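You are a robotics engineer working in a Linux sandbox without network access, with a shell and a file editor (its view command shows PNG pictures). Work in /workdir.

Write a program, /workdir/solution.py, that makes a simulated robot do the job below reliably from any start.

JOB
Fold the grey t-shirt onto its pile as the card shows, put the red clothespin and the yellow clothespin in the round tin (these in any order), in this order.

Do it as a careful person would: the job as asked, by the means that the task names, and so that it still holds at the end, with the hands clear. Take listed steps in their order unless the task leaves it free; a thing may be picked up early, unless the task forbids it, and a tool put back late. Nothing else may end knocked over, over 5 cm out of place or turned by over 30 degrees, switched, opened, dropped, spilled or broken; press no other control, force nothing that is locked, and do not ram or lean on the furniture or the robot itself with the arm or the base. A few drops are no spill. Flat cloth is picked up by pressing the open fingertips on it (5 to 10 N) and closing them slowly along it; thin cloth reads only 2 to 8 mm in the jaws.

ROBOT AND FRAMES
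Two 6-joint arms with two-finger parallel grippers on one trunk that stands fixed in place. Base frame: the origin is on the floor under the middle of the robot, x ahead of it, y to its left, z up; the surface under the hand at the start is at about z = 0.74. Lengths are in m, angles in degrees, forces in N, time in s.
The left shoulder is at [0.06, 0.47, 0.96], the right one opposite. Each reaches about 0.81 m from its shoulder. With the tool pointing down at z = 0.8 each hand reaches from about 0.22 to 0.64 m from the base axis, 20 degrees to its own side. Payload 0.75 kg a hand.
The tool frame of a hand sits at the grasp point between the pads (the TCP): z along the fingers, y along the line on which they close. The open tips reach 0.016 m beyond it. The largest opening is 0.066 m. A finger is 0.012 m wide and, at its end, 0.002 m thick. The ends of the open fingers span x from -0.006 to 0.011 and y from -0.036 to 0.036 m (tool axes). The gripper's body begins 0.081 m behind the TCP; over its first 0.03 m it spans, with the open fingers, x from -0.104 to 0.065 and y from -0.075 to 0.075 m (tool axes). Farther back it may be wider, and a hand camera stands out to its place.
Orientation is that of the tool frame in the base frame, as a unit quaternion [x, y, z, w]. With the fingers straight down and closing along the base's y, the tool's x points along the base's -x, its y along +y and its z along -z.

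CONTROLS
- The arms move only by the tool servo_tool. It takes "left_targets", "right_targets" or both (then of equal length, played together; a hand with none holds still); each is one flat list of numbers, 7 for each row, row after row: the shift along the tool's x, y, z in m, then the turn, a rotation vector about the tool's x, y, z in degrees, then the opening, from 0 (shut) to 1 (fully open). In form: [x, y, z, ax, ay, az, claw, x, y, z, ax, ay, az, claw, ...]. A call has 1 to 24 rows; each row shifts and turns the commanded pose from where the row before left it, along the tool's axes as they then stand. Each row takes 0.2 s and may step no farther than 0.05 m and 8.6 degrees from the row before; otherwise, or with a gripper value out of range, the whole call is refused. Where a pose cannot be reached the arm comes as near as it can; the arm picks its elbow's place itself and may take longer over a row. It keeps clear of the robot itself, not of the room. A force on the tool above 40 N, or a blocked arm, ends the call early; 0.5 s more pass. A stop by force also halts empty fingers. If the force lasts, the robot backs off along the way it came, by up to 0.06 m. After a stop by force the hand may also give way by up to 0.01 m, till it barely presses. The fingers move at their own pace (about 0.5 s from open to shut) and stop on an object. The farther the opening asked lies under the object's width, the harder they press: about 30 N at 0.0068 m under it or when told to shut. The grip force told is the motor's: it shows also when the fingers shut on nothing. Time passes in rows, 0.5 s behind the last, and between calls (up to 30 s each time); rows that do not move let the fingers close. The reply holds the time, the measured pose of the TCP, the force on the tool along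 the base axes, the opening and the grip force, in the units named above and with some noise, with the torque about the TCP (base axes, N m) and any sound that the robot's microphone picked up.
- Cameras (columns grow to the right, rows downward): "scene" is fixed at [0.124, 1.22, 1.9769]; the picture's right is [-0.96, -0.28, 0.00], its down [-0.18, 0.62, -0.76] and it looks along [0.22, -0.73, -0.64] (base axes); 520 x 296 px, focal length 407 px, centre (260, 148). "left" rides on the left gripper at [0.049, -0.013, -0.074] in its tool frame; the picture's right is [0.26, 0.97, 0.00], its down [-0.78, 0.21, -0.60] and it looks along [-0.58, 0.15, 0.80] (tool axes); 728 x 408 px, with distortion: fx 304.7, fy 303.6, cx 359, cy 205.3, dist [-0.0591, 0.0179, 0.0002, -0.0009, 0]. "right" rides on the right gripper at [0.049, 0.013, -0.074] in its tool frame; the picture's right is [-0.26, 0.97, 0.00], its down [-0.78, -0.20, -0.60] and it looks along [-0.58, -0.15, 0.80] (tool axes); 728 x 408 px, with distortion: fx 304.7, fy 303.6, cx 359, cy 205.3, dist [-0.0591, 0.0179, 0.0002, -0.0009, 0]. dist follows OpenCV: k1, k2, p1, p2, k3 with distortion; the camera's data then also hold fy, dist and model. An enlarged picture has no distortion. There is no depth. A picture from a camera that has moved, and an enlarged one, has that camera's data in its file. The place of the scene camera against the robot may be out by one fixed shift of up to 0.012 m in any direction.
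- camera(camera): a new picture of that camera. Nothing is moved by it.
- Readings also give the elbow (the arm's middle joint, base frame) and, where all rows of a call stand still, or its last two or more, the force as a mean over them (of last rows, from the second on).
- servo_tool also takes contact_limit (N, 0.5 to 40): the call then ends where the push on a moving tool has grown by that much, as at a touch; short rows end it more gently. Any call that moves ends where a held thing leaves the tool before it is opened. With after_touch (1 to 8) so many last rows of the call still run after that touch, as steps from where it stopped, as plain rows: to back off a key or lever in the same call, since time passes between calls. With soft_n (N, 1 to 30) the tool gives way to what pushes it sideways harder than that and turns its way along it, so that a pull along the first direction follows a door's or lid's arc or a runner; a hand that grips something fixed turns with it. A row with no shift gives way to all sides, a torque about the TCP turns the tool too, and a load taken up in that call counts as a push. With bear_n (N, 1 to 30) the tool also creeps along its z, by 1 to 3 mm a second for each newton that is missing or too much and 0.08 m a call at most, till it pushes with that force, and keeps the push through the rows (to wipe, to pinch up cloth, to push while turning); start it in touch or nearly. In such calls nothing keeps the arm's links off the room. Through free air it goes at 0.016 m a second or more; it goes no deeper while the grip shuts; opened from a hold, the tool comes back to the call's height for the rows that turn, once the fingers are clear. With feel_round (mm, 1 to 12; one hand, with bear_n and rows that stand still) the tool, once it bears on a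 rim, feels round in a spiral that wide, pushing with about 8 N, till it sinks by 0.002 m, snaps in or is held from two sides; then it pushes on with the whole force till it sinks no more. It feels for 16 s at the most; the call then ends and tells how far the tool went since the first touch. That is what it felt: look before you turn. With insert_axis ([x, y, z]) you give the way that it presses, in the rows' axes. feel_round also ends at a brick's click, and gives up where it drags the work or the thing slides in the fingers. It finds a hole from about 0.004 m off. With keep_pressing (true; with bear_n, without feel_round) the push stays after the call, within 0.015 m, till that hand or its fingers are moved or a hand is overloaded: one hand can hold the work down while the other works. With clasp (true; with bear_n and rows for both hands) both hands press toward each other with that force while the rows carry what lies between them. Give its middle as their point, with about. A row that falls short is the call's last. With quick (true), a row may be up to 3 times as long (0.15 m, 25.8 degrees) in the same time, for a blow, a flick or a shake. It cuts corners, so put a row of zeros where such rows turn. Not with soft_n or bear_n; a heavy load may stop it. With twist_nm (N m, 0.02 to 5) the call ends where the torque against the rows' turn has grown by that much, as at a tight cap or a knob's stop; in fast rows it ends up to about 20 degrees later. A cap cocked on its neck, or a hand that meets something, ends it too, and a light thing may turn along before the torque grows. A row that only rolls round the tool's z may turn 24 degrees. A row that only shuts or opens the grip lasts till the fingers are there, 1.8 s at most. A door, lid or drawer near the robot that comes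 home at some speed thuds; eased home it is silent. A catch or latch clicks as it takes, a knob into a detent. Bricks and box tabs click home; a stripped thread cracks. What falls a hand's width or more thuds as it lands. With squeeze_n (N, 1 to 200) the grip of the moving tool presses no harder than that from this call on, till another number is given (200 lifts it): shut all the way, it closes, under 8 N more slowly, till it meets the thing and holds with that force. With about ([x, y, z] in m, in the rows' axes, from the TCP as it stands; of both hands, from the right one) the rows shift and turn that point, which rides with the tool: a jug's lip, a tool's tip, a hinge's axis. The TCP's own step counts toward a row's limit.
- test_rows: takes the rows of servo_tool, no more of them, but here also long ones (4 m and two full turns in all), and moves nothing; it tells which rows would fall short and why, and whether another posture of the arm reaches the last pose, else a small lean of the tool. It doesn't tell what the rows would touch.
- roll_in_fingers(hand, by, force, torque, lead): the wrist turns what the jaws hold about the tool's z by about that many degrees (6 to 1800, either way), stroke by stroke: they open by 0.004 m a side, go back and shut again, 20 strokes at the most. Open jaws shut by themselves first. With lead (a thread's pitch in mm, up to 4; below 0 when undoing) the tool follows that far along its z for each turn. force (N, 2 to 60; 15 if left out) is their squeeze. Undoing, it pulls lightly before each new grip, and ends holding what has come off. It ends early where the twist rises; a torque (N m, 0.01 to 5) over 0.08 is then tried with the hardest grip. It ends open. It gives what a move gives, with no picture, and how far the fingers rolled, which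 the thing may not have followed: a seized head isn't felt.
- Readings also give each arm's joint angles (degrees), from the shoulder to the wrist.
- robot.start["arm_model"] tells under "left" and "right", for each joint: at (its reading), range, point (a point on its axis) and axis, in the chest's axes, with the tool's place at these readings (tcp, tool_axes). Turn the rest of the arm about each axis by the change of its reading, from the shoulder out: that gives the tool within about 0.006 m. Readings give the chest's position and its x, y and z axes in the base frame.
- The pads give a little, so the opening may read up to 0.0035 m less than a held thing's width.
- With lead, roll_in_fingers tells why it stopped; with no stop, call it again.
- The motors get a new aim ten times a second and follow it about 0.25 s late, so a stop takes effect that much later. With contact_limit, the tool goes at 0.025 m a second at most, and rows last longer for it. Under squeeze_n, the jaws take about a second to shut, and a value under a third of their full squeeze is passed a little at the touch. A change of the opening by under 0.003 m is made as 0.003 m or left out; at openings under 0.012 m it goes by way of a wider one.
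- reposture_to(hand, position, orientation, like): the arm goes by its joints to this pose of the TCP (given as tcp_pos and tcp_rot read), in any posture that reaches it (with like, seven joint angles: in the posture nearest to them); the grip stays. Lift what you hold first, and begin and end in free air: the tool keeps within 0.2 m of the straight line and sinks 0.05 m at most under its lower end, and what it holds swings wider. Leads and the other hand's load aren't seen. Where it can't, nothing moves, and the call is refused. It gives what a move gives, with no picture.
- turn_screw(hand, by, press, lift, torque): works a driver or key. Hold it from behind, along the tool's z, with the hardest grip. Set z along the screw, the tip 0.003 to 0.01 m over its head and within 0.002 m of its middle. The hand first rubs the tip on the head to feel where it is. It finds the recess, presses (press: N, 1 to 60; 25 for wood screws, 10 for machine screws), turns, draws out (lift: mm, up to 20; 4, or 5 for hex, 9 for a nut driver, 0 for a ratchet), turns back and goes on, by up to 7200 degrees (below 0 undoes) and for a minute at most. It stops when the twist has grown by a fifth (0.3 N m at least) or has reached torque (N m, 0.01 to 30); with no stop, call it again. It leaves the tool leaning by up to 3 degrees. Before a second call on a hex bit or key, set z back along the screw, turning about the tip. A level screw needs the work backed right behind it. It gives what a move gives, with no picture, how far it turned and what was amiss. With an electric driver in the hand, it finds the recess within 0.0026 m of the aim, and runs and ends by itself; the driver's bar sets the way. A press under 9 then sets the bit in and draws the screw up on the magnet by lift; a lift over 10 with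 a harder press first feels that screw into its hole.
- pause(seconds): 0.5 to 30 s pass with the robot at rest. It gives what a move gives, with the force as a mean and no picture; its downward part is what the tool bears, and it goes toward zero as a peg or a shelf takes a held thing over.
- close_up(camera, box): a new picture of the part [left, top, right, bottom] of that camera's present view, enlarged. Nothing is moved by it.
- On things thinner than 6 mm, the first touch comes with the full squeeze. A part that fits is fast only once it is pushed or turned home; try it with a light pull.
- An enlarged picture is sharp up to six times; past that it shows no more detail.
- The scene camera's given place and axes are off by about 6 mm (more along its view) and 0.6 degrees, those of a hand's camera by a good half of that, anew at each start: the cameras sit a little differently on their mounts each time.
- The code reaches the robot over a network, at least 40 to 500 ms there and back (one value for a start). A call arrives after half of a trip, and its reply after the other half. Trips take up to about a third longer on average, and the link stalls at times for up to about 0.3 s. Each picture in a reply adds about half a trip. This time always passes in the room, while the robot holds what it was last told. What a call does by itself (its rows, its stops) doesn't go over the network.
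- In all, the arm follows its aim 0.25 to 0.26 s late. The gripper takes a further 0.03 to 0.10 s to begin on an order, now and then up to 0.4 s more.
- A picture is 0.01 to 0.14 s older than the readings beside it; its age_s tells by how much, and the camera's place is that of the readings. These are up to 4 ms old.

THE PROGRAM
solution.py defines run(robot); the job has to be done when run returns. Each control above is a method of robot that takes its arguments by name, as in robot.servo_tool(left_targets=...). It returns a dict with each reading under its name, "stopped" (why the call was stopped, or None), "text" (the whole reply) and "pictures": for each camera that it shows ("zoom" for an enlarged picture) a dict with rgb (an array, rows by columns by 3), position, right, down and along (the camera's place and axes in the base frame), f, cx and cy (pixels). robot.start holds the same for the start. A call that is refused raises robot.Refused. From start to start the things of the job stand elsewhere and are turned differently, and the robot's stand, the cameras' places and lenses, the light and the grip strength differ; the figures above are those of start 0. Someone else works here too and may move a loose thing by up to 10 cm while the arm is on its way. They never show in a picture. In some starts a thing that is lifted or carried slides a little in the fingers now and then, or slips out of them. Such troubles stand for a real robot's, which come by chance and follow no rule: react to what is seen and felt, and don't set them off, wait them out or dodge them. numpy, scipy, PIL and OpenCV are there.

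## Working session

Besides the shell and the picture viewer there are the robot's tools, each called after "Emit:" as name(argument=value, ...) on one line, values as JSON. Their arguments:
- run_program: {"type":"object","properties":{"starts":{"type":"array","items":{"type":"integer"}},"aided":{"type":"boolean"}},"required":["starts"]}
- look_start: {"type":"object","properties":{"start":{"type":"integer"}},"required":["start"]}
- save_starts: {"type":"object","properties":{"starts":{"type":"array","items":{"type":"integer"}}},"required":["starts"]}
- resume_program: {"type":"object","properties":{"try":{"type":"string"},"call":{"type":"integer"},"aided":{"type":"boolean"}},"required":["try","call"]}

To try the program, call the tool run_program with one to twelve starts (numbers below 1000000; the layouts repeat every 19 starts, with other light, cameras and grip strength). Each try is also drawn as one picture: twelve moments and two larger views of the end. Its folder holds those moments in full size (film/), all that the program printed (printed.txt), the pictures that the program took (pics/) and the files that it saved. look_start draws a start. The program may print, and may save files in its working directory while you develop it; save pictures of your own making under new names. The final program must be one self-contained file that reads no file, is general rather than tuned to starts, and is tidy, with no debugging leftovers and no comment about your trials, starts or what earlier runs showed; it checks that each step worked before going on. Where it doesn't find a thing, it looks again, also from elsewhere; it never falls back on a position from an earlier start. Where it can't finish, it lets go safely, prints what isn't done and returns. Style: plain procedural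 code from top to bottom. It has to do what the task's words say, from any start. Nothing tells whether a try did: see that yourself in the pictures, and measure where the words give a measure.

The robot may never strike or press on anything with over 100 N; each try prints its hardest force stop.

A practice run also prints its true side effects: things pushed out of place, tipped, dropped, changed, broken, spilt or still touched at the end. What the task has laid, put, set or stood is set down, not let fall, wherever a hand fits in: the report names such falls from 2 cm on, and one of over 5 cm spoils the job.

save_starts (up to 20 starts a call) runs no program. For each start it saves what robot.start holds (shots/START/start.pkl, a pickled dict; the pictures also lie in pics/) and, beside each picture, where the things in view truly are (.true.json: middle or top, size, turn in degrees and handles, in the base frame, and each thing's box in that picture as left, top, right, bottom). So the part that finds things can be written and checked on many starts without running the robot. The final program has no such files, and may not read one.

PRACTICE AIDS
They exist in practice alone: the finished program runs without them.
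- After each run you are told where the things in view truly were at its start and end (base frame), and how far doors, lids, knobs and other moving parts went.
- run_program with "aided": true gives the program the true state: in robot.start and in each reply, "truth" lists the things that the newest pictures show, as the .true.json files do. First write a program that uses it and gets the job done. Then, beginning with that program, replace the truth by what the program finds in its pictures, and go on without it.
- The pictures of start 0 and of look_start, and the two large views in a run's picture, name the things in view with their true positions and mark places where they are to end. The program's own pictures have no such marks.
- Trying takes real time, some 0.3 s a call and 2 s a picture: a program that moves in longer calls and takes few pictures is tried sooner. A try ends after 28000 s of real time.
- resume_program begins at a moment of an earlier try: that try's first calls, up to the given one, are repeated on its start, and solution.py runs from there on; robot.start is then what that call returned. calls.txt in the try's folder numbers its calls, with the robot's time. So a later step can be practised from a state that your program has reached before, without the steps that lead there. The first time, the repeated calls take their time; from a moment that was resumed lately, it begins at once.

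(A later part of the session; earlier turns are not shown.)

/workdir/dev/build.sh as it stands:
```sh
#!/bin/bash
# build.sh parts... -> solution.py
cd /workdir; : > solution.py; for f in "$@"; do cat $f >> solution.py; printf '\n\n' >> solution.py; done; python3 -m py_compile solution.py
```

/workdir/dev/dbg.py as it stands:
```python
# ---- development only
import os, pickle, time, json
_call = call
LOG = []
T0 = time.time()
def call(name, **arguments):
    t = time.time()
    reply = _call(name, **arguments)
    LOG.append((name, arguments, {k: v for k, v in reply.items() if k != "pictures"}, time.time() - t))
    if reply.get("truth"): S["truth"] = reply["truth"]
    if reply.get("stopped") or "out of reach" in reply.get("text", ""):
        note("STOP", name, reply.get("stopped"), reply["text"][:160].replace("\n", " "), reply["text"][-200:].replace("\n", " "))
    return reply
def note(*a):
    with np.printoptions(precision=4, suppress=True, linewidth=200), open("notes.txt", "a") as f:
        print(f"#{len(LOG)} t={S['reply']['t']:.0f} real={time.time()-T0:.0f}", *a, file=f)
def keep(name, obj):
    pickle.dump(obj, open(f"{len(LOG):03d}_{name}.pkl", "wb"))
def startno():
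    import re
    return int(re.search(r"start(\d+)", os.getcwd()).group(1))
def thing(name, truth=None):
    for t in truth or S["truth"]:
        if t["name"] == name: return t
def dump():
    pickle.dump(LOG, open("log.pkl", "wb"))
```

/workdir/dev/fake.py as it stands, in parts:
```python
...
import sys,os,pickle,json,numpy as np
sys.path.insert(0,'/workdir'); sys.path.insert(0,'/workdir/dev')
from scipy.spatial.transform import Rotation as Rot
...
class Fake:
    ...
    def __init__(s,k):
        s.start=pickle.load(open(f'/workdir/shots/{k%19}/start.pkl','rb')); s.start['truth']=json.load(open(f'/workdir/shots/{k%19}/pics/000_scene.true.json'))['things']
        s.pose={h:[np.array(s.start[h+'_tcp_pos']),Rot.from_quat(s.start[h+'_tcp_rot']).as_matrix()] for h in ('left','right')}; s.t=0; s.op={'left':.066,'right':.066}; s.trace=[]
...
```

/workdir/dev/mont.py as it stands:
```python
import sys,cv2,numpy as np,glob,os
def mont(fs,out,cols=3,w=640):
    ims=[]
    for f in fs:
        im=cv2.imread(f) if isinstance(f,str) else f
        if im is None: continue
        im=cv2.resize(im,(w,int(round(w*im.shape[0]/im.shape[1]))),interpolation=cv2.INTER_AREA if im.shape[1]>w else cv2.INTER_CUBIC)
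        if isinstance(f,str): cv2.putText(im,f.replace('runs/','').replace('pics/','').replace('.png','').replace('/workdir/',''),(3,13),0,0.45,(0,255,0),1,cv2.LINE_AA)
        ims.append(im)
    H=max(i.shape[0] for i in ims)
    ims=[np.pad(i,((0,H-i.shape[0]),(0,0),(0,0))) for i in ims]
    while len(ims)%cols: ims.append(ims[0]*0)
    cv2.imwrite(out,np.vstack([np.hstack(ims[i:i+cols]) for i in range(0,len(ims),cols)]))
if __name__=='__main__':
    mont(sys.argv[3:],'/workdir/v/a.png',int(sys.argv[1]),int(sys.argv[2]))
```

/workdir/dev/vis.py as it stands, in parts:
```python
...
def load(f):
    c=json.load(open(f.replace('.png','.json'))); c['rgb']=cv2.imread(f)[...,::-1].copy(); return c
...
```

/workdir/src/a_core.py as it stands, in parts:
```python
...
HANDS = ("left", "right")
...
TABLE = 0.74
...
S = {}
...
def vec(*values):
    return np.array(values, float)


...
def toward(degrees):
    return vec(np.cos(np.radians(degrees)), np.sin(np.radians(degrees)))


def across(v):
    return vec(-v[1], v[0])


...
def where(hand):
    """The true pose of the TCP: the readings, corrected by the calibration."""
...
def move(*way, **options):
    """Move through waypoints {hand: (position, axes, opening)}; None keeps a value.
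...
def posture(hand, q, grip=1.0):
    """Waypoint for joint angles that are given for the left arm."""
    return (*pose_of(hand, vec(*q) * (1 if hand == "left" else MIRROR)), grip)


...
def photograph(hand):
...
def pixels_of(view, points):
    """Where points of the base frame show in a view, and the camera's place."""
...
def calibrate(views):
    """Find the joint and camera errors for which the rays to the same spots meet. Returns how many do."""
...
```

Emit:
run_program(starts=[12,13,14,15,16,17,18])

```text
start 12: the program ran to its end; ended at 28 s after 27 calls; force stops 0; side effects: none; picture: runs/006_start12/film.png
truly, at the start (base frame, m): grey t-shirt middle [0.509, -0.125, 0.766], its own corners (two of the hem, then the upper outer ends) [[0.449, -0.123, 0.746], [0.493, -0.091, 0.742], [0.504, -0.16, 0.741], [0.569, 0.008, 0.747]], the middle of its top edge [0.561, -0.108, 0.742], 20% lying open; red clothespin middle [0.337, 0.134, 0.745], turned -138.0 degrees; tin top [0.53, 0.222, 0.744], turned -105.0 degrees; yellow clothespin middle [0.326, 0.21, 0.745], turned -6.0 degrees; round tin middle [0.53, 0.222, 0.765], turned -105.0 degrees
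truly, at the end (base frame, m): grey t-shirt middle [0.509, -0.125, 0.766], its own corners (two of the hem, then the upper outer ends) [[0.449, -0.123, 0.746], [0.493, -0.091, 0.742], [0.504, -0.16, 0.741], [0.569, 0.008, 0.747]], the middle of its top edge [0.561, -0.108, 0.742], 20% lying open; red clothespin middle [0.337, 0.134, 0.745], turned -138.0 degrees; tin top [0.53, 0.222, 0.744], turned -105.0 degrees; yellow clothespin middle [0.326, 0.21, 0.745], turned -6.0 degrees

start 13: the program ran to its end; ended at 27 s after 27 calls; force stops 0; side effects: none; picture: runs/006_start13/film.png
truly, at the start (base frame, m): grey t-shirt middle [0.505, -0.242, 0.766], its own corners (two of the hem, then the upper outer ends) [[0.449, -0.262, 0.746], [0.478, -0.217, 0.742], [0.513, -0.276, 0.741], [0.513, -0.096, 0.747]], the middle of its top edge [0.548, -0.207, 0.742], 21% lying open; red clothespin middle [0.347, 0.102, 0.745], turned 156.0 degrees; tin top [0.634, 0.203, 0.744], turned -77.0 degrees; yellow clothespin middle [0.504, 0.162, 0.745], turned -66.0 degrees; round tin middle [0.634, 0.203, 0.765], turned -77.0 degrees
truly, at the end (base frame, m): grey t-shirt middle [0.505, -0.242, 0.766], its own corners (two of the hem, then the upper outer ends) [[0.449, -0.262, 0.746], [0.478, -0.217, 0.742], [0.513, -0.276, 0.741], [0.513, -0.096, 0.747]], the middle of its top edge [0.548, -0.207, 0.742], 21% lying open; red clothespin middle [0.347, 0.102, 0.745], turned 156.0 degrees; tin top [0.634, 0.203, 0.744], turned -77.0 degrees; yellow clothespin middle [0.504, 0.162, 0.745], turned -66.0 degrees

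start 14: the program ran to its end; ended at 25 s after 27 calls; force stops 0; side effects: none; picture: runs/006_start14/film.png
truly, at the start (base frame, m): grey t-shirt middle [0.493, -0.238, 0.766], its own corners (two of the hem, then the upper outer ends) [[0.441, -0.265, 0.746], [0.463, -0.216, 0.742], [0.506, -0.27, 0.741], [0.479, -0.092, 0.747]], the middle of its top edge [0.53, -0.196, 0.742], 20% lying open; red clothespin middle [0.516, -0.043, 0.745], turned -165.0 degrees; tin top [0.666, 0.17, 0.744], turned -109.0 degrees; yellow clothespin middle [0.482, 0.118, 0.745], turned 2.0 degrees; folded grey t-shirt middle [0.464, -0.576, 0.771], turned -84.0 degrees; folded grey t-shirt middle [0.465, -0.569, 0.75], turned -87.0 degrees; round tin middle [0.666, 0.17, 0.765], turned -109.0 degrees
truly, at the end (base frame, m): grey t-shirt middle [0.493, -0.238, 0.766], its own corners (two of the hem, then the upper outer ends) [[0.441, -0.265, 0.746], [0.463, -0.216, 0.742], [0.506, -0.27, 0.741], [0.479, -0.092, 0.747]], the middle of its top edge [0.53, -0.196, 0.742], 20% lying open; red clothespin middle [0.516, -0.043, 0.745], turned -165.0 degrees; tin top [0.666, 0.17, 0.744], turned -109.0 degrees; yellow clothespin middle [0.482, 0.118, 0.745], turned 2.0 degrees

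start 15: the program ran to its end; ended at 35 s after 27 calls; force stops 0; side effects: none; picture: runs/006_start15/film.png
truly, at the start (base frame, m): grey t-shirt middle [0.487, -0.145, 0.766], its own corners (two of the hem, then the upper outer ends) [[0.446, -0.188, 0.746], [0.452, -0.134, 0.742], [0.51, -0.171, 0.741], [0.428, -0.011, 0.747]], the middle of its top edge [0.509, -0.094, 0.742], 20% lying open; red clothespin middle [0.473, 0.084, 0.745], turned -177.0 degrees; tin top [0.494, 0.266, 0.744], turned -67.0 degrees; yellow clothespin middle [0.316, 0.286, 0.745], turned -157.0 degrees; round tin middle [0.494, 0.266, 0.765], turned -67.0 degrees
truly, at the end (base frame, m): grey t-shirt middle [0.487, -0.145, 0.766], its own corners (two of the hem, then the upper outer ends) [[0.446, -0.188, 0.746], [0.452, -0.134, 0.742], [0.51, -0.171, 0.741], [0.428, -0.011, 0.747]], the middle of its top edge [0.509, -0.094, 0.742], 20% lying open; red clothespin middle [0.473, 0.084, 0.745], turned -177.0 degrees; tin top [0.494, 0.266, 0.744], turned -67.0 degrees; yellow clothespin middle [0.316, 0.286, 0.745], turned -157.0 degrees

start 16: the program ran to its end; ended at 27 s after 27 calls; force stops 0; side effects: none; picture: runs/006_start16/film.png
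truly, at the start (base frame, m): grey t-shirt middle [0.488, -0.127, 0.766], its own corners (two of the hem, then the upper outer ends) [[0.431, -0.145, 0.746], [0.462, -0.101, 0.742], [0.495, -0.162, 0.741], [0.5, 0.018, 0.747]], the middle of its top edge [0.531, -0.093, 0.742], 20% lying open; red clothespin middle [0.353, 0.315, 0.745], turned 38.0 degrees; tin top [0.597, 0.161, 0.744], turned -80.0 degrees; yellow clothespin middle [0.423, 0.179, 0.745], turned -116.0 degrees; round tin middle [0.597, 0.161, 0.765], turned -80.0 degrees
truly, at the end (base frame, m): grey t-shirt middle [0.488, -0.127, 0.766], its own corners (two of the hem, then the upper outer ends) [[0.431, -0.145, 0.746], [0.462, -0.101, 0.742], [0.495, -0.162, 0.741], [0.5, 0.018, 0.747]], the middle of its top edge [0.531, -0.093, 0.742], 20% lying open; red clothespin middle [0.353, 0.315, 0.745], turned 38.0 degrees; tin top [0.597, 0.161, 0.744], turned -80.0 degrees; yellow clothespin middle [0.423, 0.179, 0.745], turned -116.0 degrees

start 17: the program ran to its end; ended at 26 s after 27 calls; force stops 0; side effects: none; picture: runs/006_start17/film.png
truly, at the start (base frame, m): grey t-shirt middle [0.563, -0.229, 0.766], its own corners (two of the hem, then the upper outer ends) [[0.52, -0.27, 0.746], [0.528, -0.217, 0.742], [0.584, -0.257, 0.741], [0.509, -0.093, 0.747]], the middle of its top edge [0.587, -0.179, 0.742], 20% lying open; red clothespin middle [0.32, 0.215, 0.745], turned 141.0 degrees; tin top [0.497, 0.018, 0.744], turned 15.0 degrees; yellow clothespin middle [0.349, -0.084, 0.745], turned 28.0 degrees; round tin middle [0.497, 0.018, 0.765], turned 15.0 degrees
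truly, at the end (base frame, m): grey t-shirt middle [0.563, -0.229, 0.766], its own corners (two of the hem, then the upper outer ends) [[0.52, -0.27, 0.746], [0.528, -0.217, 0.742], [0.584, -0.257, 0.741], [0.509, -0.093, 0.747]], the middle of its top edge [0.587, -0.179, 0.742], 20% lying open; red clothespin middle [0.32, 0.215, 0.745], turned 141.0 degrees; tin top [0.497, 0.018, 0.744], turned 15.0 degrees; yellow clothespin middle [0.349, -0.084, 0.745], turned 28.0 degrees

start 18: the program ran to its end; ended at 33 s after 27 calls; force stops 0; side effects: none; picture: runs/006_start18/film.png
truly, at the start (base frame, m): grey t-shirt middle [0.493, -0.131, 0.766], its own corners (two of the hem, then the upper outer ends) [[0.446, -0.168, 0.746], [0.459, -0.116, 0.742], [0.511, -0.16, 0.741], [0.451, 0.009, 0.747]], the middle of its top edge [0.521, -0.083, 0.742], 20% lying open; red clothespin middle [0.358, 0.235, 0.745], turned 57.0 degrees; tin top [0.57, 0.186, 0.744], turned -69.0 degrees; yellow clothespin middle [0.416, 0.139, 0.745], turned -12.0 degrees; round tin middle [0.57, 0.186, 0.765], turned -69.0 degrees
truly, at the end (base frame, m): grey t-shirt middle [0.493, -0.131, 0.766], its own corners (two of the hem, then the upper outer ends) [[0.446, -0.168, 0.746], [0.459, -0.116, 0.742], [0.511, -0.16, 0.741], [0.451, 0.009, 0.747]], the middle of its top edge [0.521, -0.083, 0.742], 20% lying open; red clothespin middle [0.358, 0.235, 0.745], turned 57.0 degrees; tin top [0.57, 0.186, 0.744], turned -69.0 degrees; yellow clothespin middle [0.416, 0.139, 0.745], turned -12.0 degrees
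```

```bash
cd /workdir; for d in runs/00[56]_*; do echo $d $(head -c 400 $d/notes.txt | tr -d '\n' | sed 's/array//g; s/  */ /g'); done
```

```text
runs/005_start0 #27 t=24 real=72 matched 2913 {'left': ([ 0.8402, 0.1321, 0.0528, -2.2422, -0.3488, 3.8622, -0.0787, -0.1733, -0.0801, 0.0011, -0.0044, 0.0067]), 'right': ([ 0.8816, 0.5056, -0.3423, -2.4675, -0.0662, 0.9371, 0.2566, 0.2006, 0.1649, -0.0006, -0.0037, -0.0044])}
runs/005_start1 #27 t=23 real=65 matched 1721 {'left': ([ 0.6864, -0.4466, 0.4459, -2.4227, -0.7118, 1.5355, 0.1381, -0.0709, 0.0053, -0.0027, 0.003 , -0.0017]), 'right': ([-2.1981, 0.0448, -0.7569, 6.0351, 1.5745, -1.2272, 0.1241, -0.1711, -0.127 , -0.0009, -0.0014, 0.0012])}
runs/005_start10 #27 t=31 real=73 matched 1494 {'left': ([ 0.0448, 0.4342, 0.0449, -1.7246, -3.5279, -5.0001, -0.0858, 0.0675, -0.0324, 0.0006, 0.0007, -0.0004]), 'right': ([ 0.1704, 0.5941, -0.3972, -1.917 , -1.0117, -0.7004, 0.1354, -0.0668, 0.03 , -0.0047, -0.0026, -0.0001])}
runs/005_start11 #27 t=28 real=74 matched 1625 {'left': ([-1.5123, 0.7707, -0.8409, 4.179 , -0.864 , -2.0815, 0.0206, -0.2103, -0.1421, -0.0017, 0.0013, 0.0032]), 'right': ([-1.1069, -0.1806, -0.1133, 3.1177, -0.8335, 2.3115, 0.0956, -0.3102, -0.189 , -0.0025, -0.0015, -0.0055])}
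runs/005_start2 #27 t=28 real=67 matched 1601 {'left': ([-0.4032, 0.5568, -0.4943, 1.1724, 0.2194, -0.6785, 0.0075, 0.1469, 0.1166, -0.0011, 0.0021, 0.0015]), 'right': ([ 0.5724, 0.0344, 0.4032, -2.1439, -0.5527, -1.4967, 0.0915, 0.0692, 0.1021, -0.0044, -0.0003, -0.0026])}
runs/005_start3 #27 t=25 real=71 matched 1660 {'left': ([-0.0562, 0.2499, 0.1409, 0.3461, -0.7663, -0.197 , 0.2725, -0.2266, -0.168 , -0. , -0.0017, -0.0035]), 'right': ([ 0.2139, 0.4603, -0.1139, -0.3039, -1.2523, 0.8116, -0.4338, -0.3176, -0.1721, -0.0042, -0.0024, -0.0041])}
runs/005_start4 #27 t=28 real=74 matched 1481 {'left': ([-0.8964, 0.2265, 0.0757, 1.0633, -0.4788, -4.848 , -0.1507, -0.0359, -0.0436, -0.0025, -0.001 , 0.0025]), 'right': ([-1.4492, 0.8956, -1.3305, 2.8972, 4.129 , -0.3994, 0.2994, -0.4696, -0.3392, -0.0017, -0.0029, -0.0011])}
runs/005_start5 #27 t=30 real=73 matched 1401 {'left': ([ 1.4036, 0.292 , -0.8116, -3.9045, 0.6007, -1.6481, -0.167 , 0.015 , -0.0145, 0.0012, 0.0005, 0.0027]), 'right': ([-0.4256, -0.06 , 0.228 , 1.6131, -1.4799, -2.0773, 0.2201, -0.1792, -0.1444, -0.0008, -0.0039, 0.0047])}
runs/005_start6 #27 t=28 real=69 matched 1798 {'left': ([-2.0802, 0.8216, -0.655 , 5.1604, -0.2827, 2.0354, 0.1175, -0.1235, -0.0758, 0.0006, -0.0003, 0.0007]), 'right': ([-1.0886, 0.3915, -0.2669, 1.7839, 1.1372, -0.8493, 0.4506, -0.0353, -0.057 , 0.0016, 0. , 0.0001])}
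runs/005_start7 #27 t=26 real=72 matched 1829 {'left': ([ 0.0396, 0.1678, 0.0818, 0.7742, 1.6766, -3.783 , -0.0091, 0.2514, 0.144 , -0.0003, 0.0018, -0.0062]), 'right': ([-0.1863, 0.1276, -0.1428, 1.1236, 1.3375, 1.3513, 0.1862, 0.0214, 0.0495, -0.0016, 0.0023, -0.0007])}
runs/005_start8 #27 t=28 real=69 matched 1809 {'left': ([ 0.5068, -0.2437, -0.2834, -3.6915, -1.8684, 0.6088, -0.1987, -0.2546, -0.2629, 0.0042, 0.0042, 0.004 ]), 'right': ([-0.8839, -0.3303, -0.6683, 0.9949, 1.7535, -0.4902, 0.0132, -0.1709, -0.1455, 0.0001, -0.002 , -0.005 ])}
runs/005_start9 #27 t=30 real=69 matched 2042 {'left': ([-0.0177, -0.1958, 0.3066, 1.2858, -0.2203, -1.8576, -0.1202, 0.0776, 0.0563, -0.0004, -0.0013, -0.0009]), 'right': ([-0.5429, -0.1167, -0.1385, 2.5807, -1.2421, 2.3377, 0.048 , 0.0254, 0.0134, 0.0022, 0.0013, -0.005 ])}
runs/006_start12 #27 t=28 real=64 matched 1884 {'left': ([-0.6514, 0.2942, 0.016 , 0.5378, -0.1075, 4.2084, 0.1568, -0.078 , -0.0169, 0.0008, 0.0016, -0.0008]), 'right': ([-0.5381, 0.078 , 0.1482, -0.0253, 1.9314, 1.4896, 0.022 , 0.111 , 0.0853, 0.0007, -0.0018, -0.0087])}
runs/006_start13 #27 t=27 real=62 matched 1630 {'left': ([-0.6904, 0.0252, -0.1141, 2.4258, -0.1908, -3.1175, -0.1961, -0.1419, -0.1312, -0.0008, -0.0018, 0.0032]), 'right': ([ 0.5197, 0.1803, -0.5452, -1.462 , -0.3026, 1.0851, 0.2979, -0.0652, -0.0665, 0.0019, 0.0006, 0.004 ])}
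runs/006_start14 #27 t=25 real=60 matched 2144 {'left': ([ 0.7184, -0.386 , 0.3764, -2.4052, 1.5244, -3.9356, 0.1842, 0.0396, -0.0522, 0.0026, -0.0022, -0.0016]), 'right': ([ 0.2709, 0.4428, -0.9924, -0.6594, 3.7141, 1.4757, 0.1665, 0.0832, 0.0407, 0.0032, 0.0046, -0.0025])}
runs/006_start15 #27 t=34 real=70 matched 1765 {'left': ([-1.4876, 0.7446, -0.5862, 5.6146, 1.8255, 0.2242, 0.2064, 0.2031, 0.1806, -0.0008, -0.0038, 0.0015]), 'right': ([ 0.6309, -0.2097, -0.0851, -0.6442, 0.1171, 0.8756, -0.1612, 0.1747, 0.1421, -0.0001, -0.0036, -0.0035])}
runs/006_start16 #27 t=26 real=63 matched 2213 {'left': ([-0.2846, -0.2143, 0.3408, 0.4968, -1.2139, 2.5324, -0.0846, -0.1129, -0.0949, 0.0026, 0.0014, -0.0097]), 'right': ([-0.8317, 0.1489, -0.442 , 1.9008, 0.6022, 0.7948, -0.0274, -0.0249, -0.0025, -0.0009, -0.0001, 0.0042])}
runs/006_start17 #27 t=25 real=61 matched 1776 {'left': ([-1.6916, 0.4197, -0.8681, 4.0318, 0.8656, 1.6996, 0.2671, -0.077 , -0.0394, -0.0001, 0.0006, 0.0041]), 'right': ([ 1.2146, 0.1047, -0.0545, -4.649 , 0.9891, -3.0782, -0.0186, 0.2881, 0.1719, -0.001 , 0.0024, 0.0054])}
runs/006_start18 #27 t=32 real=66 matched 2072 {'left': ([ 0.6491, -0.5308, -0.1411, -1.5382, -1.8064, -1.4001, 0.07 , -0.1046, -0.0686, -0.0019, 0.0003, -0.0021]), 'right': ([-0.0549, -0.0817, -0.8341, 1.4433, -2.0862, -2.6752, -0.0302, -0.2733, -0.3018, 0.0023, -0.0001, -0.0017])}
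```

```bash
cd /workdir
cat > src/b_see.py <<'E'
# ---------------------------------------------------------------- looking at the table

# Postures of the left arm (the right one mirrors them) for the first look round.
SURVEY = [(-42, 27, 73, 0, 82, 0), (-40, 15, 85, 10, 70, 40), (-40, -1, 66, 24, 112, 39),
          (-36, -24, 74, -24, 112, -29), (-30, 0, 100, -35, 75, -60), (-15, 6, 43, -55, 107, -100),
          (20, -22, 60, -25, 110, -90), (0, -17, 31, 0, 98, -160), (-32, 1, 33, -9, 90, -160)]
OVERVIEW = SURVEY[-1]
# Charts are top views: rows run along x, columns along y.
CELL = 0.002
CORNER = vec(0.1, -0.9)
GRID = np.stack(np.meshgrid(np.arange(0.1, 0.9, CELL), np.arange(-0.9, 0.64, CELL), indexing="ij"), -1)


def cell_of(xy):
    """Column and row of points, as OpenCV wants them."""
    return np.round((np.asarray(xy)[..., :2] - CORNER) / CELL).astype(np.int32)[..., ::-1]


def disc(radius):
    size = 2 * int(round(radius / CELL)) + 1
    return cv2.getStructuringElement(cv2.MORPH_ELLIPSE, (size, size))


def grown(mask, margin):
    """The mask widened by a margin, or narrowed by a negative one."""
    change = cv2.dilate if margin > 0 else cv2.erode
    return change(mask.astype(np.uint8), disc(abs(margin))) > 0


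def blobs(mask):
    """The connected parts of a mask, largest first."""
    count, labels, stats, _ = cv2.connectedComponentsWithStats(mask.astype(np.uint8))
    return [labels == n for n in sorted(range(1, count), key=lambda n: -stats[n, 4])[:12]]


def area(mask):
    return mask.sum() * CELL * CELL


def filled(mask):
    outlines, _ = cv2.findContours(mask.astype(np.uint8), cv2.RETR_EXTERNAL, cv2.CHAIN_APPROX_NONE)
    return cv2.drawContours(np.zeros(mask.shape, np.uint8), outlines, -1, 1, -1) > 0


def outline(mask):
    outlines, _ = cv2.findContours(mask.astype(np.uint8), cv2.RETR_EXTERNAL, cv2.CHAIN_APPROX_NONE)
    return CORNER + CELL * max(outlines, key=len)[:, 0, ::-1]


def patch(corners):
    return cv2.fillPoly(np.zeros(GRID.shape[:2], np.uint8), [cell_of(corners)], 1) > 0


def chart(view, z):
    """A view laid onto the level z: its colours against the wood's, what it covers, how steeply."""
    points = np.dstack([GRID, np.full(GRID.shape[:2], z)])
    pixels, place = pixels_of(view, points)
    rgb = cv2.GaussianBlur(view["picture"]["rgb"].astype(np.float32), (0, 0), 0.6) + 3
    rgb = cv2.remap(rgb, pixels, None, cv2.INTER_LINEAR, borderValue=(3, 3, 3))
    seen = cv2.remap(view["clear"], pixels, None, cv2.INTER_NEAREST) > 0
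    slant = np.linalg.norm(GRID - place[:2], axis=2) / (place[2] - z)
    if "wood" not in view:
        warm = seen & (rgb[..., 0] > 1.3 * rgb[..., 2]) & (rgb[..., 0] > 90) & S.get("table", GRID[..., 0] > 0.25)
        view["wood"] = np.median(rgb[warm], axis=0) if warm.sum() > 500 else vec(180, 150, 106)
    red, green, blue = np.moveaxis(np.log(rgb / view["wood"]), -1, 0)
    return {"seen": seen & (slant < 2.2), "slant": slant, "rgb": rgb, "light": green, "warm": red - blue,
            "yellow": (green - blue > 0.42) & (red - green < 0.17) & (green > -1.0),
            "red": (red - green > 0.45) & (red > -1.4)}


def merged(charts):
    """Each spot as the steepest view of it shows it."""
    best = np.argmin([np.where(c["seen"], c["slant"], 9) for c in charts], axis=0)
    rows, columns = np.indices(best.shape)
    return {key: np.array([c[key] for c in charts])[best, rows, columns] for key in charts[0]}


def is_wood(c):
    return c["seen"] & (c["warm"] > -0.27) & (c["light"] > -1.0) & ~c["yellow"] & ~c["red"]


def views_from(q, hands=HANDS):
    move({h: posture(h, q) for h in hands}, {"rows": 2})
    return [photograph(h) for h in hands]


def survey():
    views = [view for q in SURVEY for view in views_from(q)]
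    S["matched"] = calibrate(views)
    return views
E
cat > dev/ld.py <<'E'
import sys,glob,pickle,json,os; sys.path.insert(0,'/workdir/dev')
import numpy as np, cv2
from mont import mont
np.set_printoptions(precision=3,suppress=True,linewidth=200)
for f in sorted(glob.glob('/workdir/src/[a-y]_*.py')): exec(compile(open(f).read(),f,'exec'))
def load_survey(k):
    v,e=pickle.load(open(glob.glob(f'/workdir/runs/00[56]_start{k}/027_survey.pkl')[0],'rb')); S.clear(); S['errors']=e; return v
def truth(k): return json.load(open(f'/workdir/shots/{k%19}/pics/000_scene.true.json'))['things']
def th(k,name): return next((t for t in truth(k) if t['name']==name),None)
def show(im,label='',box=None):
    im=np.asarray(im)
    if im.ndim==2: im=np.dstack([im*(255 if im.dtype==bool else 1)]*3)
    im=np.clip(im,0,255).astype(np.uint8)
    if box: (c0,r0),(c1,r1)=cell_of(np.array(box).reshape(2,2).T); im=im[max(r0,0):r1,max(c0,0):c1]
    im=im[::-1,::-1,::-1].copy(); cv2.putText(im,str(label),(3,16),0,0.55,(0,255,0),1,cv2.LINE_AA); return im
def draw(im,pts,col,closed=True): cv2.polylines(im,[cell_of(np.array(pts))],closed,col,1)
def dot(im,p,col,r=3): cv2.circle(im,tuple(int(v) for v in cell_of(np.array(p))),r,col,-1)
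E
python3 - <<'E'
exec(open('/workdir/dev/ld.py').read())
ims=[]
for k in range(19):
    V=load_survey(k); C=[chart(v,TABLE) for v in V]; m=merged(C)
    im=m['rgb']*m['seen'][...,None]
    for x in (0.2,0.4,0.6,0.8): im[cell_of([x,0])[1],::4]=255
    for y in np.arange(-.8,.61,.2): im[::4,cell_of([0.3,y])[0]]=255
    ims.append(show(im,k))
mont(ims,'/workdir/v/a.png',4,480)
E
```

```text
(no output)
```

View /workdir/v/a.png

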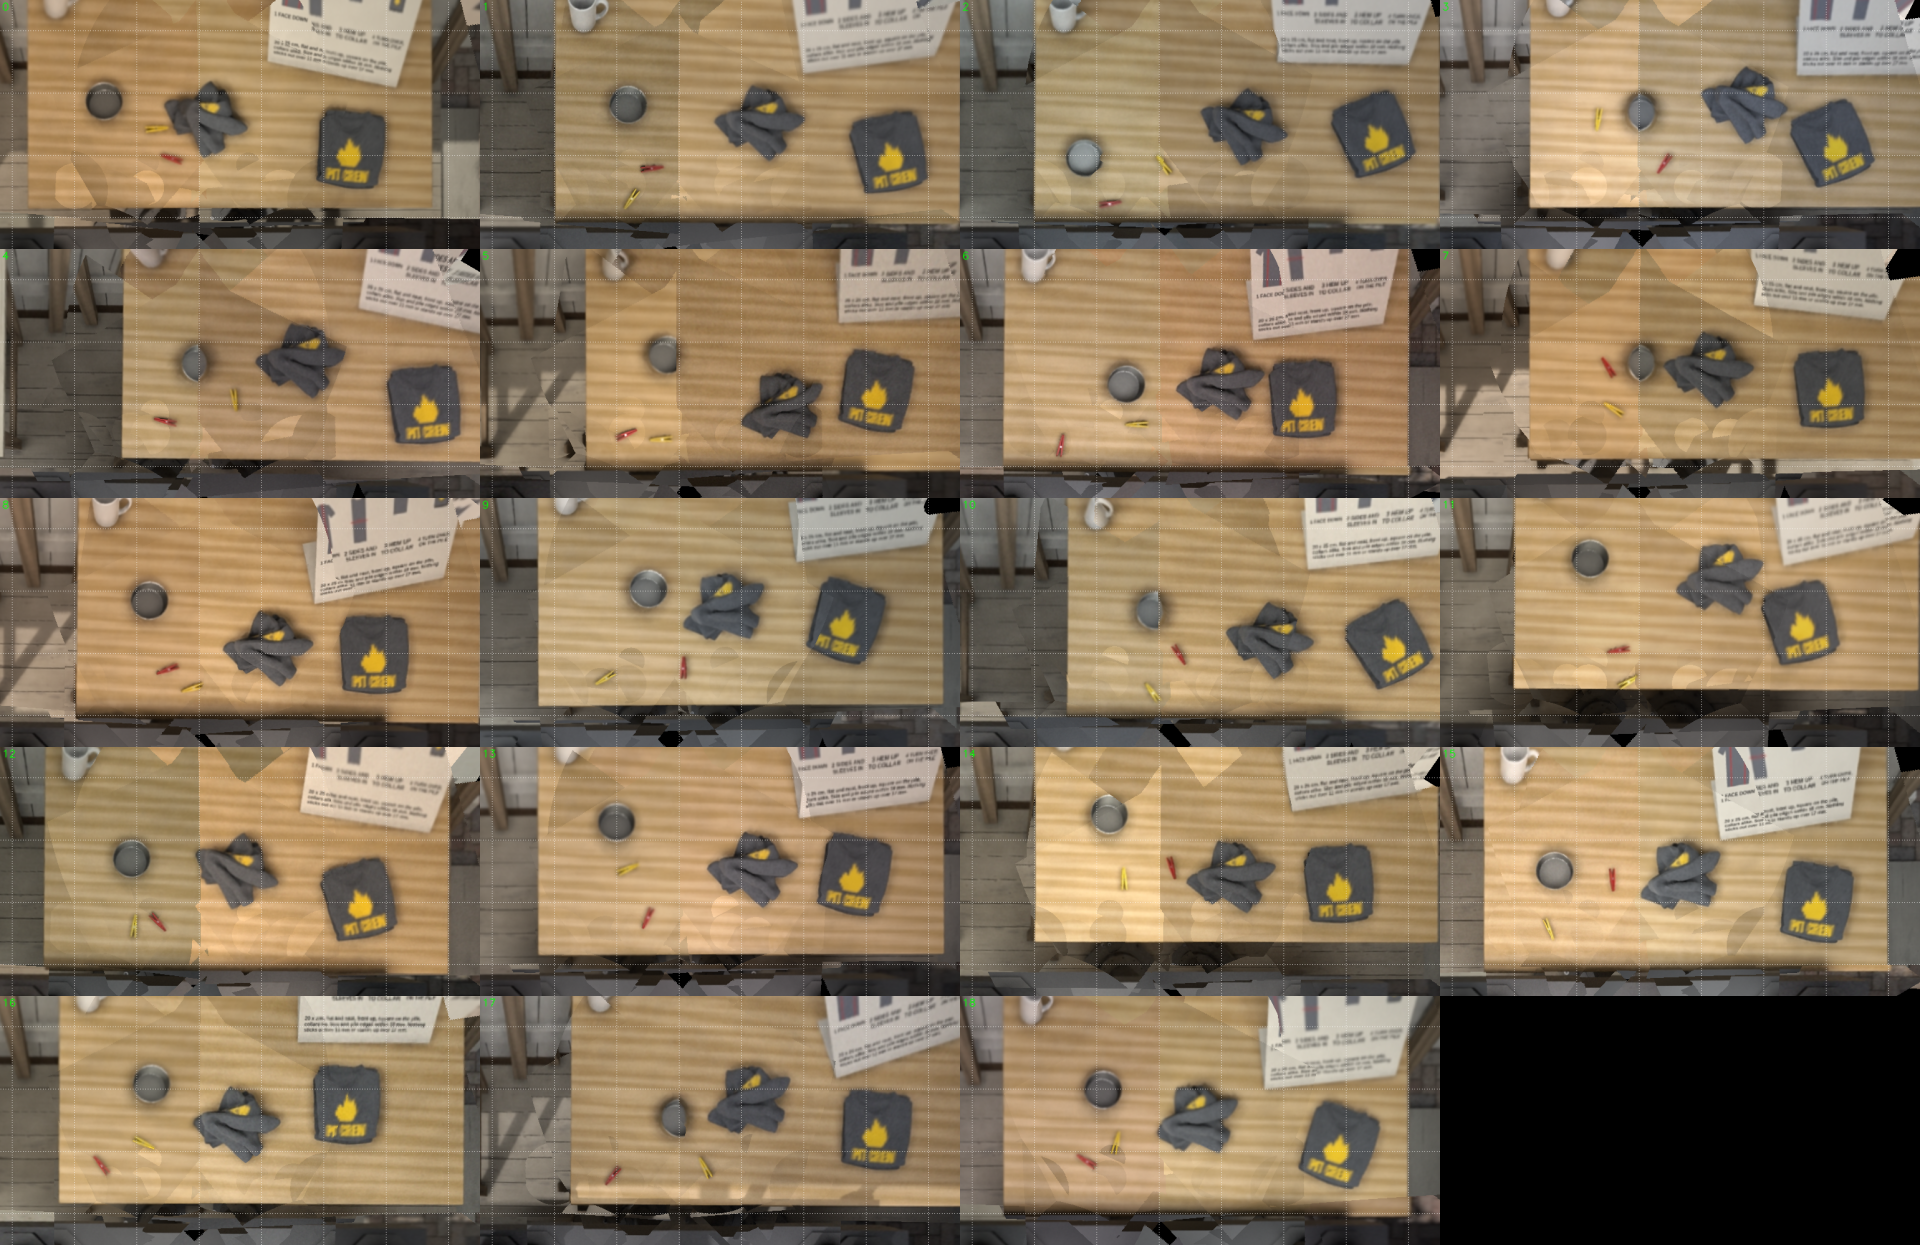

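```bash
cd /workdir; python3 - <<'E'
exec(open('/workdir/dev/ld.py').read())
ims=[]
for k in (0,3,6,7,11,14):
    V=load_survey(k); C=[chart(v,TABLE) for v in V]
    n=np.sum([c['seen'] for c in C],0); w=np.sum([is_wood(c) for c in C],0)
    ims.append(show(255*w/np.maximum(n,1),k))
mont(ims,'/workdir/v/a.png',3,600)
ims=[]
for k in (0,3,6,7,11,14):
    V=load_survey(k); C=[chart(v,0.781) for v in V]; m=merged(C)
    T=[t for f in glob.glob(f'shots/{k}/pics/*.true.json') for t in json.load(open(f))['things'] if t['name'].startswith('folded')]
    im=np.ascontiguousarray(m['rgb']*1.5)
    if T:
        t=max(T,key=lambda t:t['centre'][2]); print(k,t); c=vec(*t['centre'][:2]); u=toward(t['yaw']); v=across(u)
        draw(im,[c+a*u*t['size'][0]/2+b*v*t['size'][1]/2 for a,b in((1,1),(1,-1),(-1,-1),(-1,1))],(255,0,0))
        ims.append(show(im,k,(c[0]-.17,c[0]+.17,c[1]-.17,c[1]+.17)))
mont(ims,'/workdir/v/b.png',4,440)
E
```

```text
6 {'name': 'folded grey t-shirt', 'centre': [0.419, -0.459, 0.771], 'size': [0.215, 0.244, 0.021], 'yaw': -86.0, 'tilt': 0, 'foot_top_z': [0.761, 0.781], 'box': [200, 193, 297, 265]}
11 {'name': 'folded grey t-shirt', 'centre': [0.492, -0.518, 0.771], 'size': [0.215, 0.244, 0.021], 'yaw': -72.0, 'tilt': 0, 'foot_top_z': [0.761, 0.781], 'box': [216, 166, 296, 224]}
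14 {'name': 'folded grey t-shirt', 'centre': [0.464, -0.576, 0.771], 'size': [0.215, 0.244, 0.021], 'yaw': -84.0, 'tilt': 0, 'foot_top_z': [0.761, 0.781], 'box': [366, 161, 475, 194]}
```

View /workdir/v/a.png

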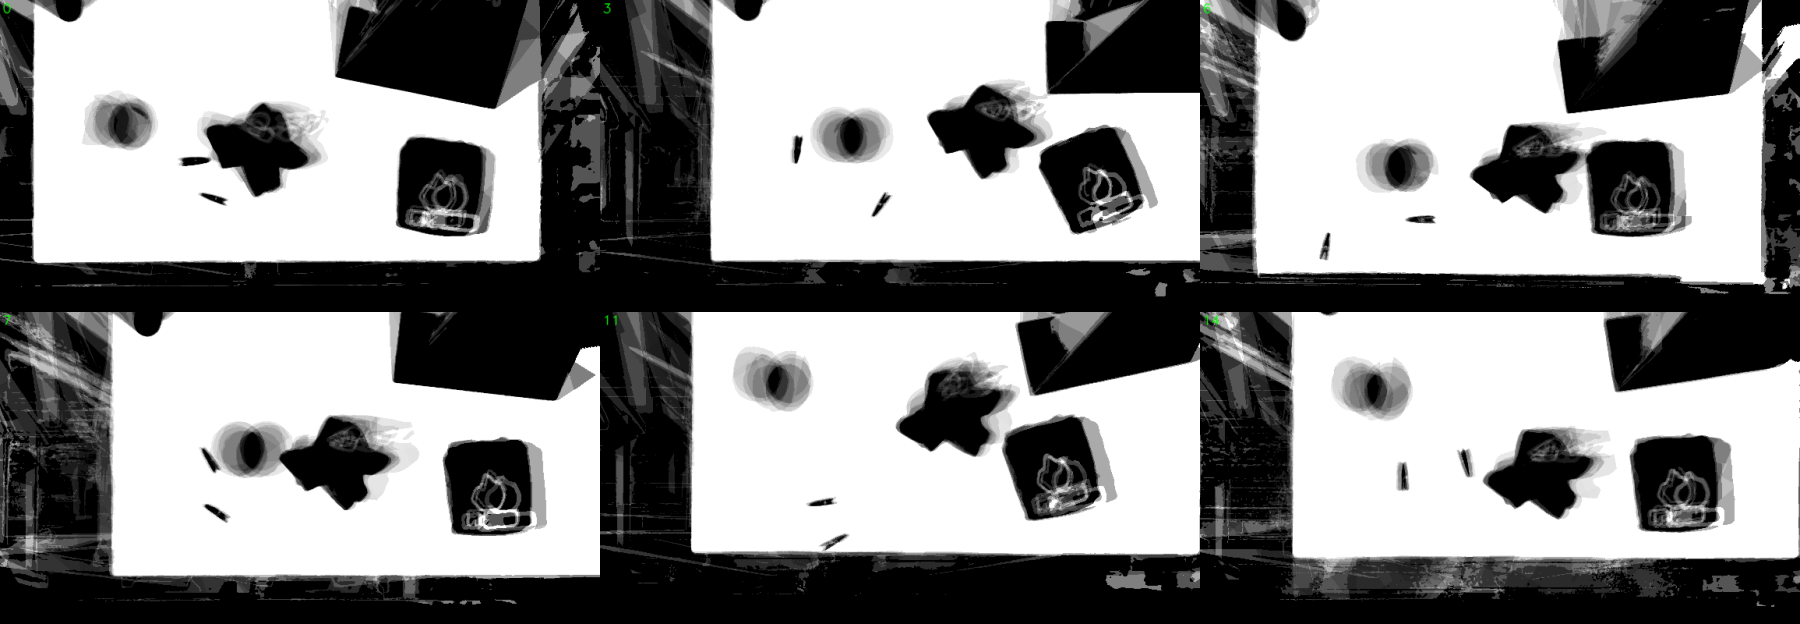

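View /workdir/v/b.png

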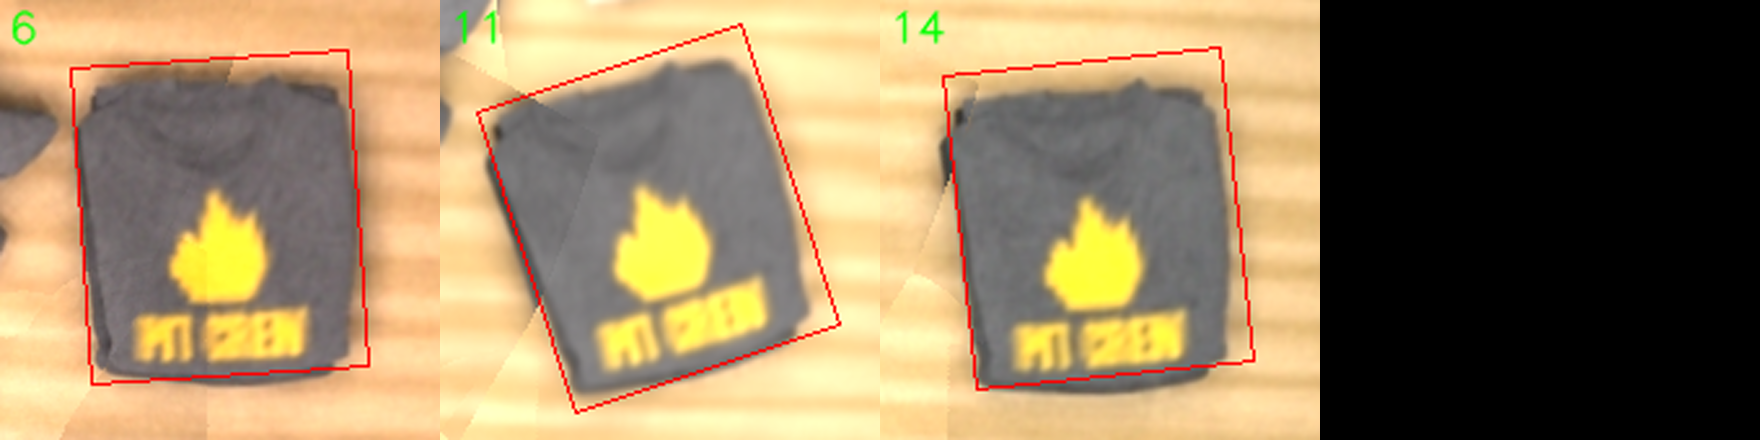

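```bash
cd /workdir; cat > dev/pinerr.py <<'E'
exec(open('/workdir/dev/ld.py').read())
def pinerr(k,V):
    out={h:[] for h in HANDS}
    for v in V:
        c=chart(v,0.748)
        for name,key in (('red clothespin','red'),('yellow clothespin','yellow')):
            p=vec(*th(k,name)['centre'][:2]); near=np.linalg.norm(GRID-p,axis=2)<0.06
            if c['seen'][near].all() and c['slant'][near].mean()<0.9:
                P=GRID[near&c[key]]
                if len(P)>60:
                    ce,sz,_=cv2.minAreaRect(P.astype(np.float32))
                    if 0.062<max(sz)<0.085: out[v['hand']].append(np.array(ce)-p)
    return {h:(np.median(o,0)*1000).round(1) if o else None for h,o in out.items()},{h:(np.std(o,0)*1000).round(1) if o else None for h,o in out.items()}
if __name__=='__main__':
    for k in range(19):
        V=load_survey(k); e,s=pinerr(k,V); print(k,e['left'],e['right'],'sd',s['left'],s['right'],'waist',S['errors']['left'][0].round(2),S['errors']['right'][0].round(2))
E
python3 dev/pinerr.py
```

```text
0 [0.1 0.5] [-0.2 -1.1] sd [0.8 1. ] [0.9 1.8] waist 0.84 0.88
1 [-0.2 -1.4] [-0.5 -1.8] sd [0.2 0.7] [1.7 1.2] waist 0.69 -2.2
2 [1.6 0.6] [ 0.4 -3.7] sd [1.  0.9] [0.8 1. ] waist -0.4 0.57
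3 [0.5 1.9] [ 1.7 -0.1] sd [0.8 1.4] [0.6 0.7] waist -0.06 0.21
4 [-5.6 -3.2] [-5.9 -0. ] sd [2.3 0.3] [1.3 2. ] waist -0.9 -1.45
5 [4. 0.] [ 4.4 -1.2] sd [1.9 1.2] [1.2 0.8] waist 1.4 -0.43
6 [2. 0.] [ 3.6 -5. ] sd [1.2 0.8] [1.7 1.1] waist -2.08 -1.09
7 [-7.5  3.6] [-6.4  0. ] sd [1.5 0.7] [1.6 2. ] waist 0.04 -0.19
8 [ 6.1 -4.9] [ 5.8 -1.8] sd [0.4 0.4] [0.1 0.5] waist 0.51 -0.88
9 [3. 3.] [3. 2.] sd [0.8 0.6] [1. 1.] waist -0.02 -0.54
10 [ 5.9 -0.4] [ 5.8 -5.7] sd [1.1 0.8] [1.2 1.1] waist 0.04 0.17
11 [5.  2.9] [4.8 0.8] sd [0.9 0.4] [1.1 0.9] waist -1.51 -1.11
12 [-2.6 -2. ] [-2.9 -4.8] sd [0.1 0.5] [0.2 0.3] waist -0.65 -0.54
13 [2.  1.8] [ 0.8 -0.4] sd [0.7 0.5] [0.5 0.5] waist -0.69 0.52
14 [-9.  -2.3] [-8.8 -0.9] sd [0.8 1.2] [0.7 0.6] waist 0.72 0.27
15 [-4.3  2.5] [-3.8  2.6] sd [0.6 0.9] [0.2 0.8] waist -1.49 0.63
16 [ 1.8 -1.4] [ 2.8 -4. ] sd [0.7 1. ] [0.6 1. ] waist -0.28 -0.83
17 [-0.5 -1. ] [-0.6  0.3] sd [1.7 0.6] [0.2 1.1] waist -1.69 1.21
18 [11.6 -0.5] [9.9 4.2] sd [0.6 0.5] [0. 0.] waist 0.65 -0.05
```

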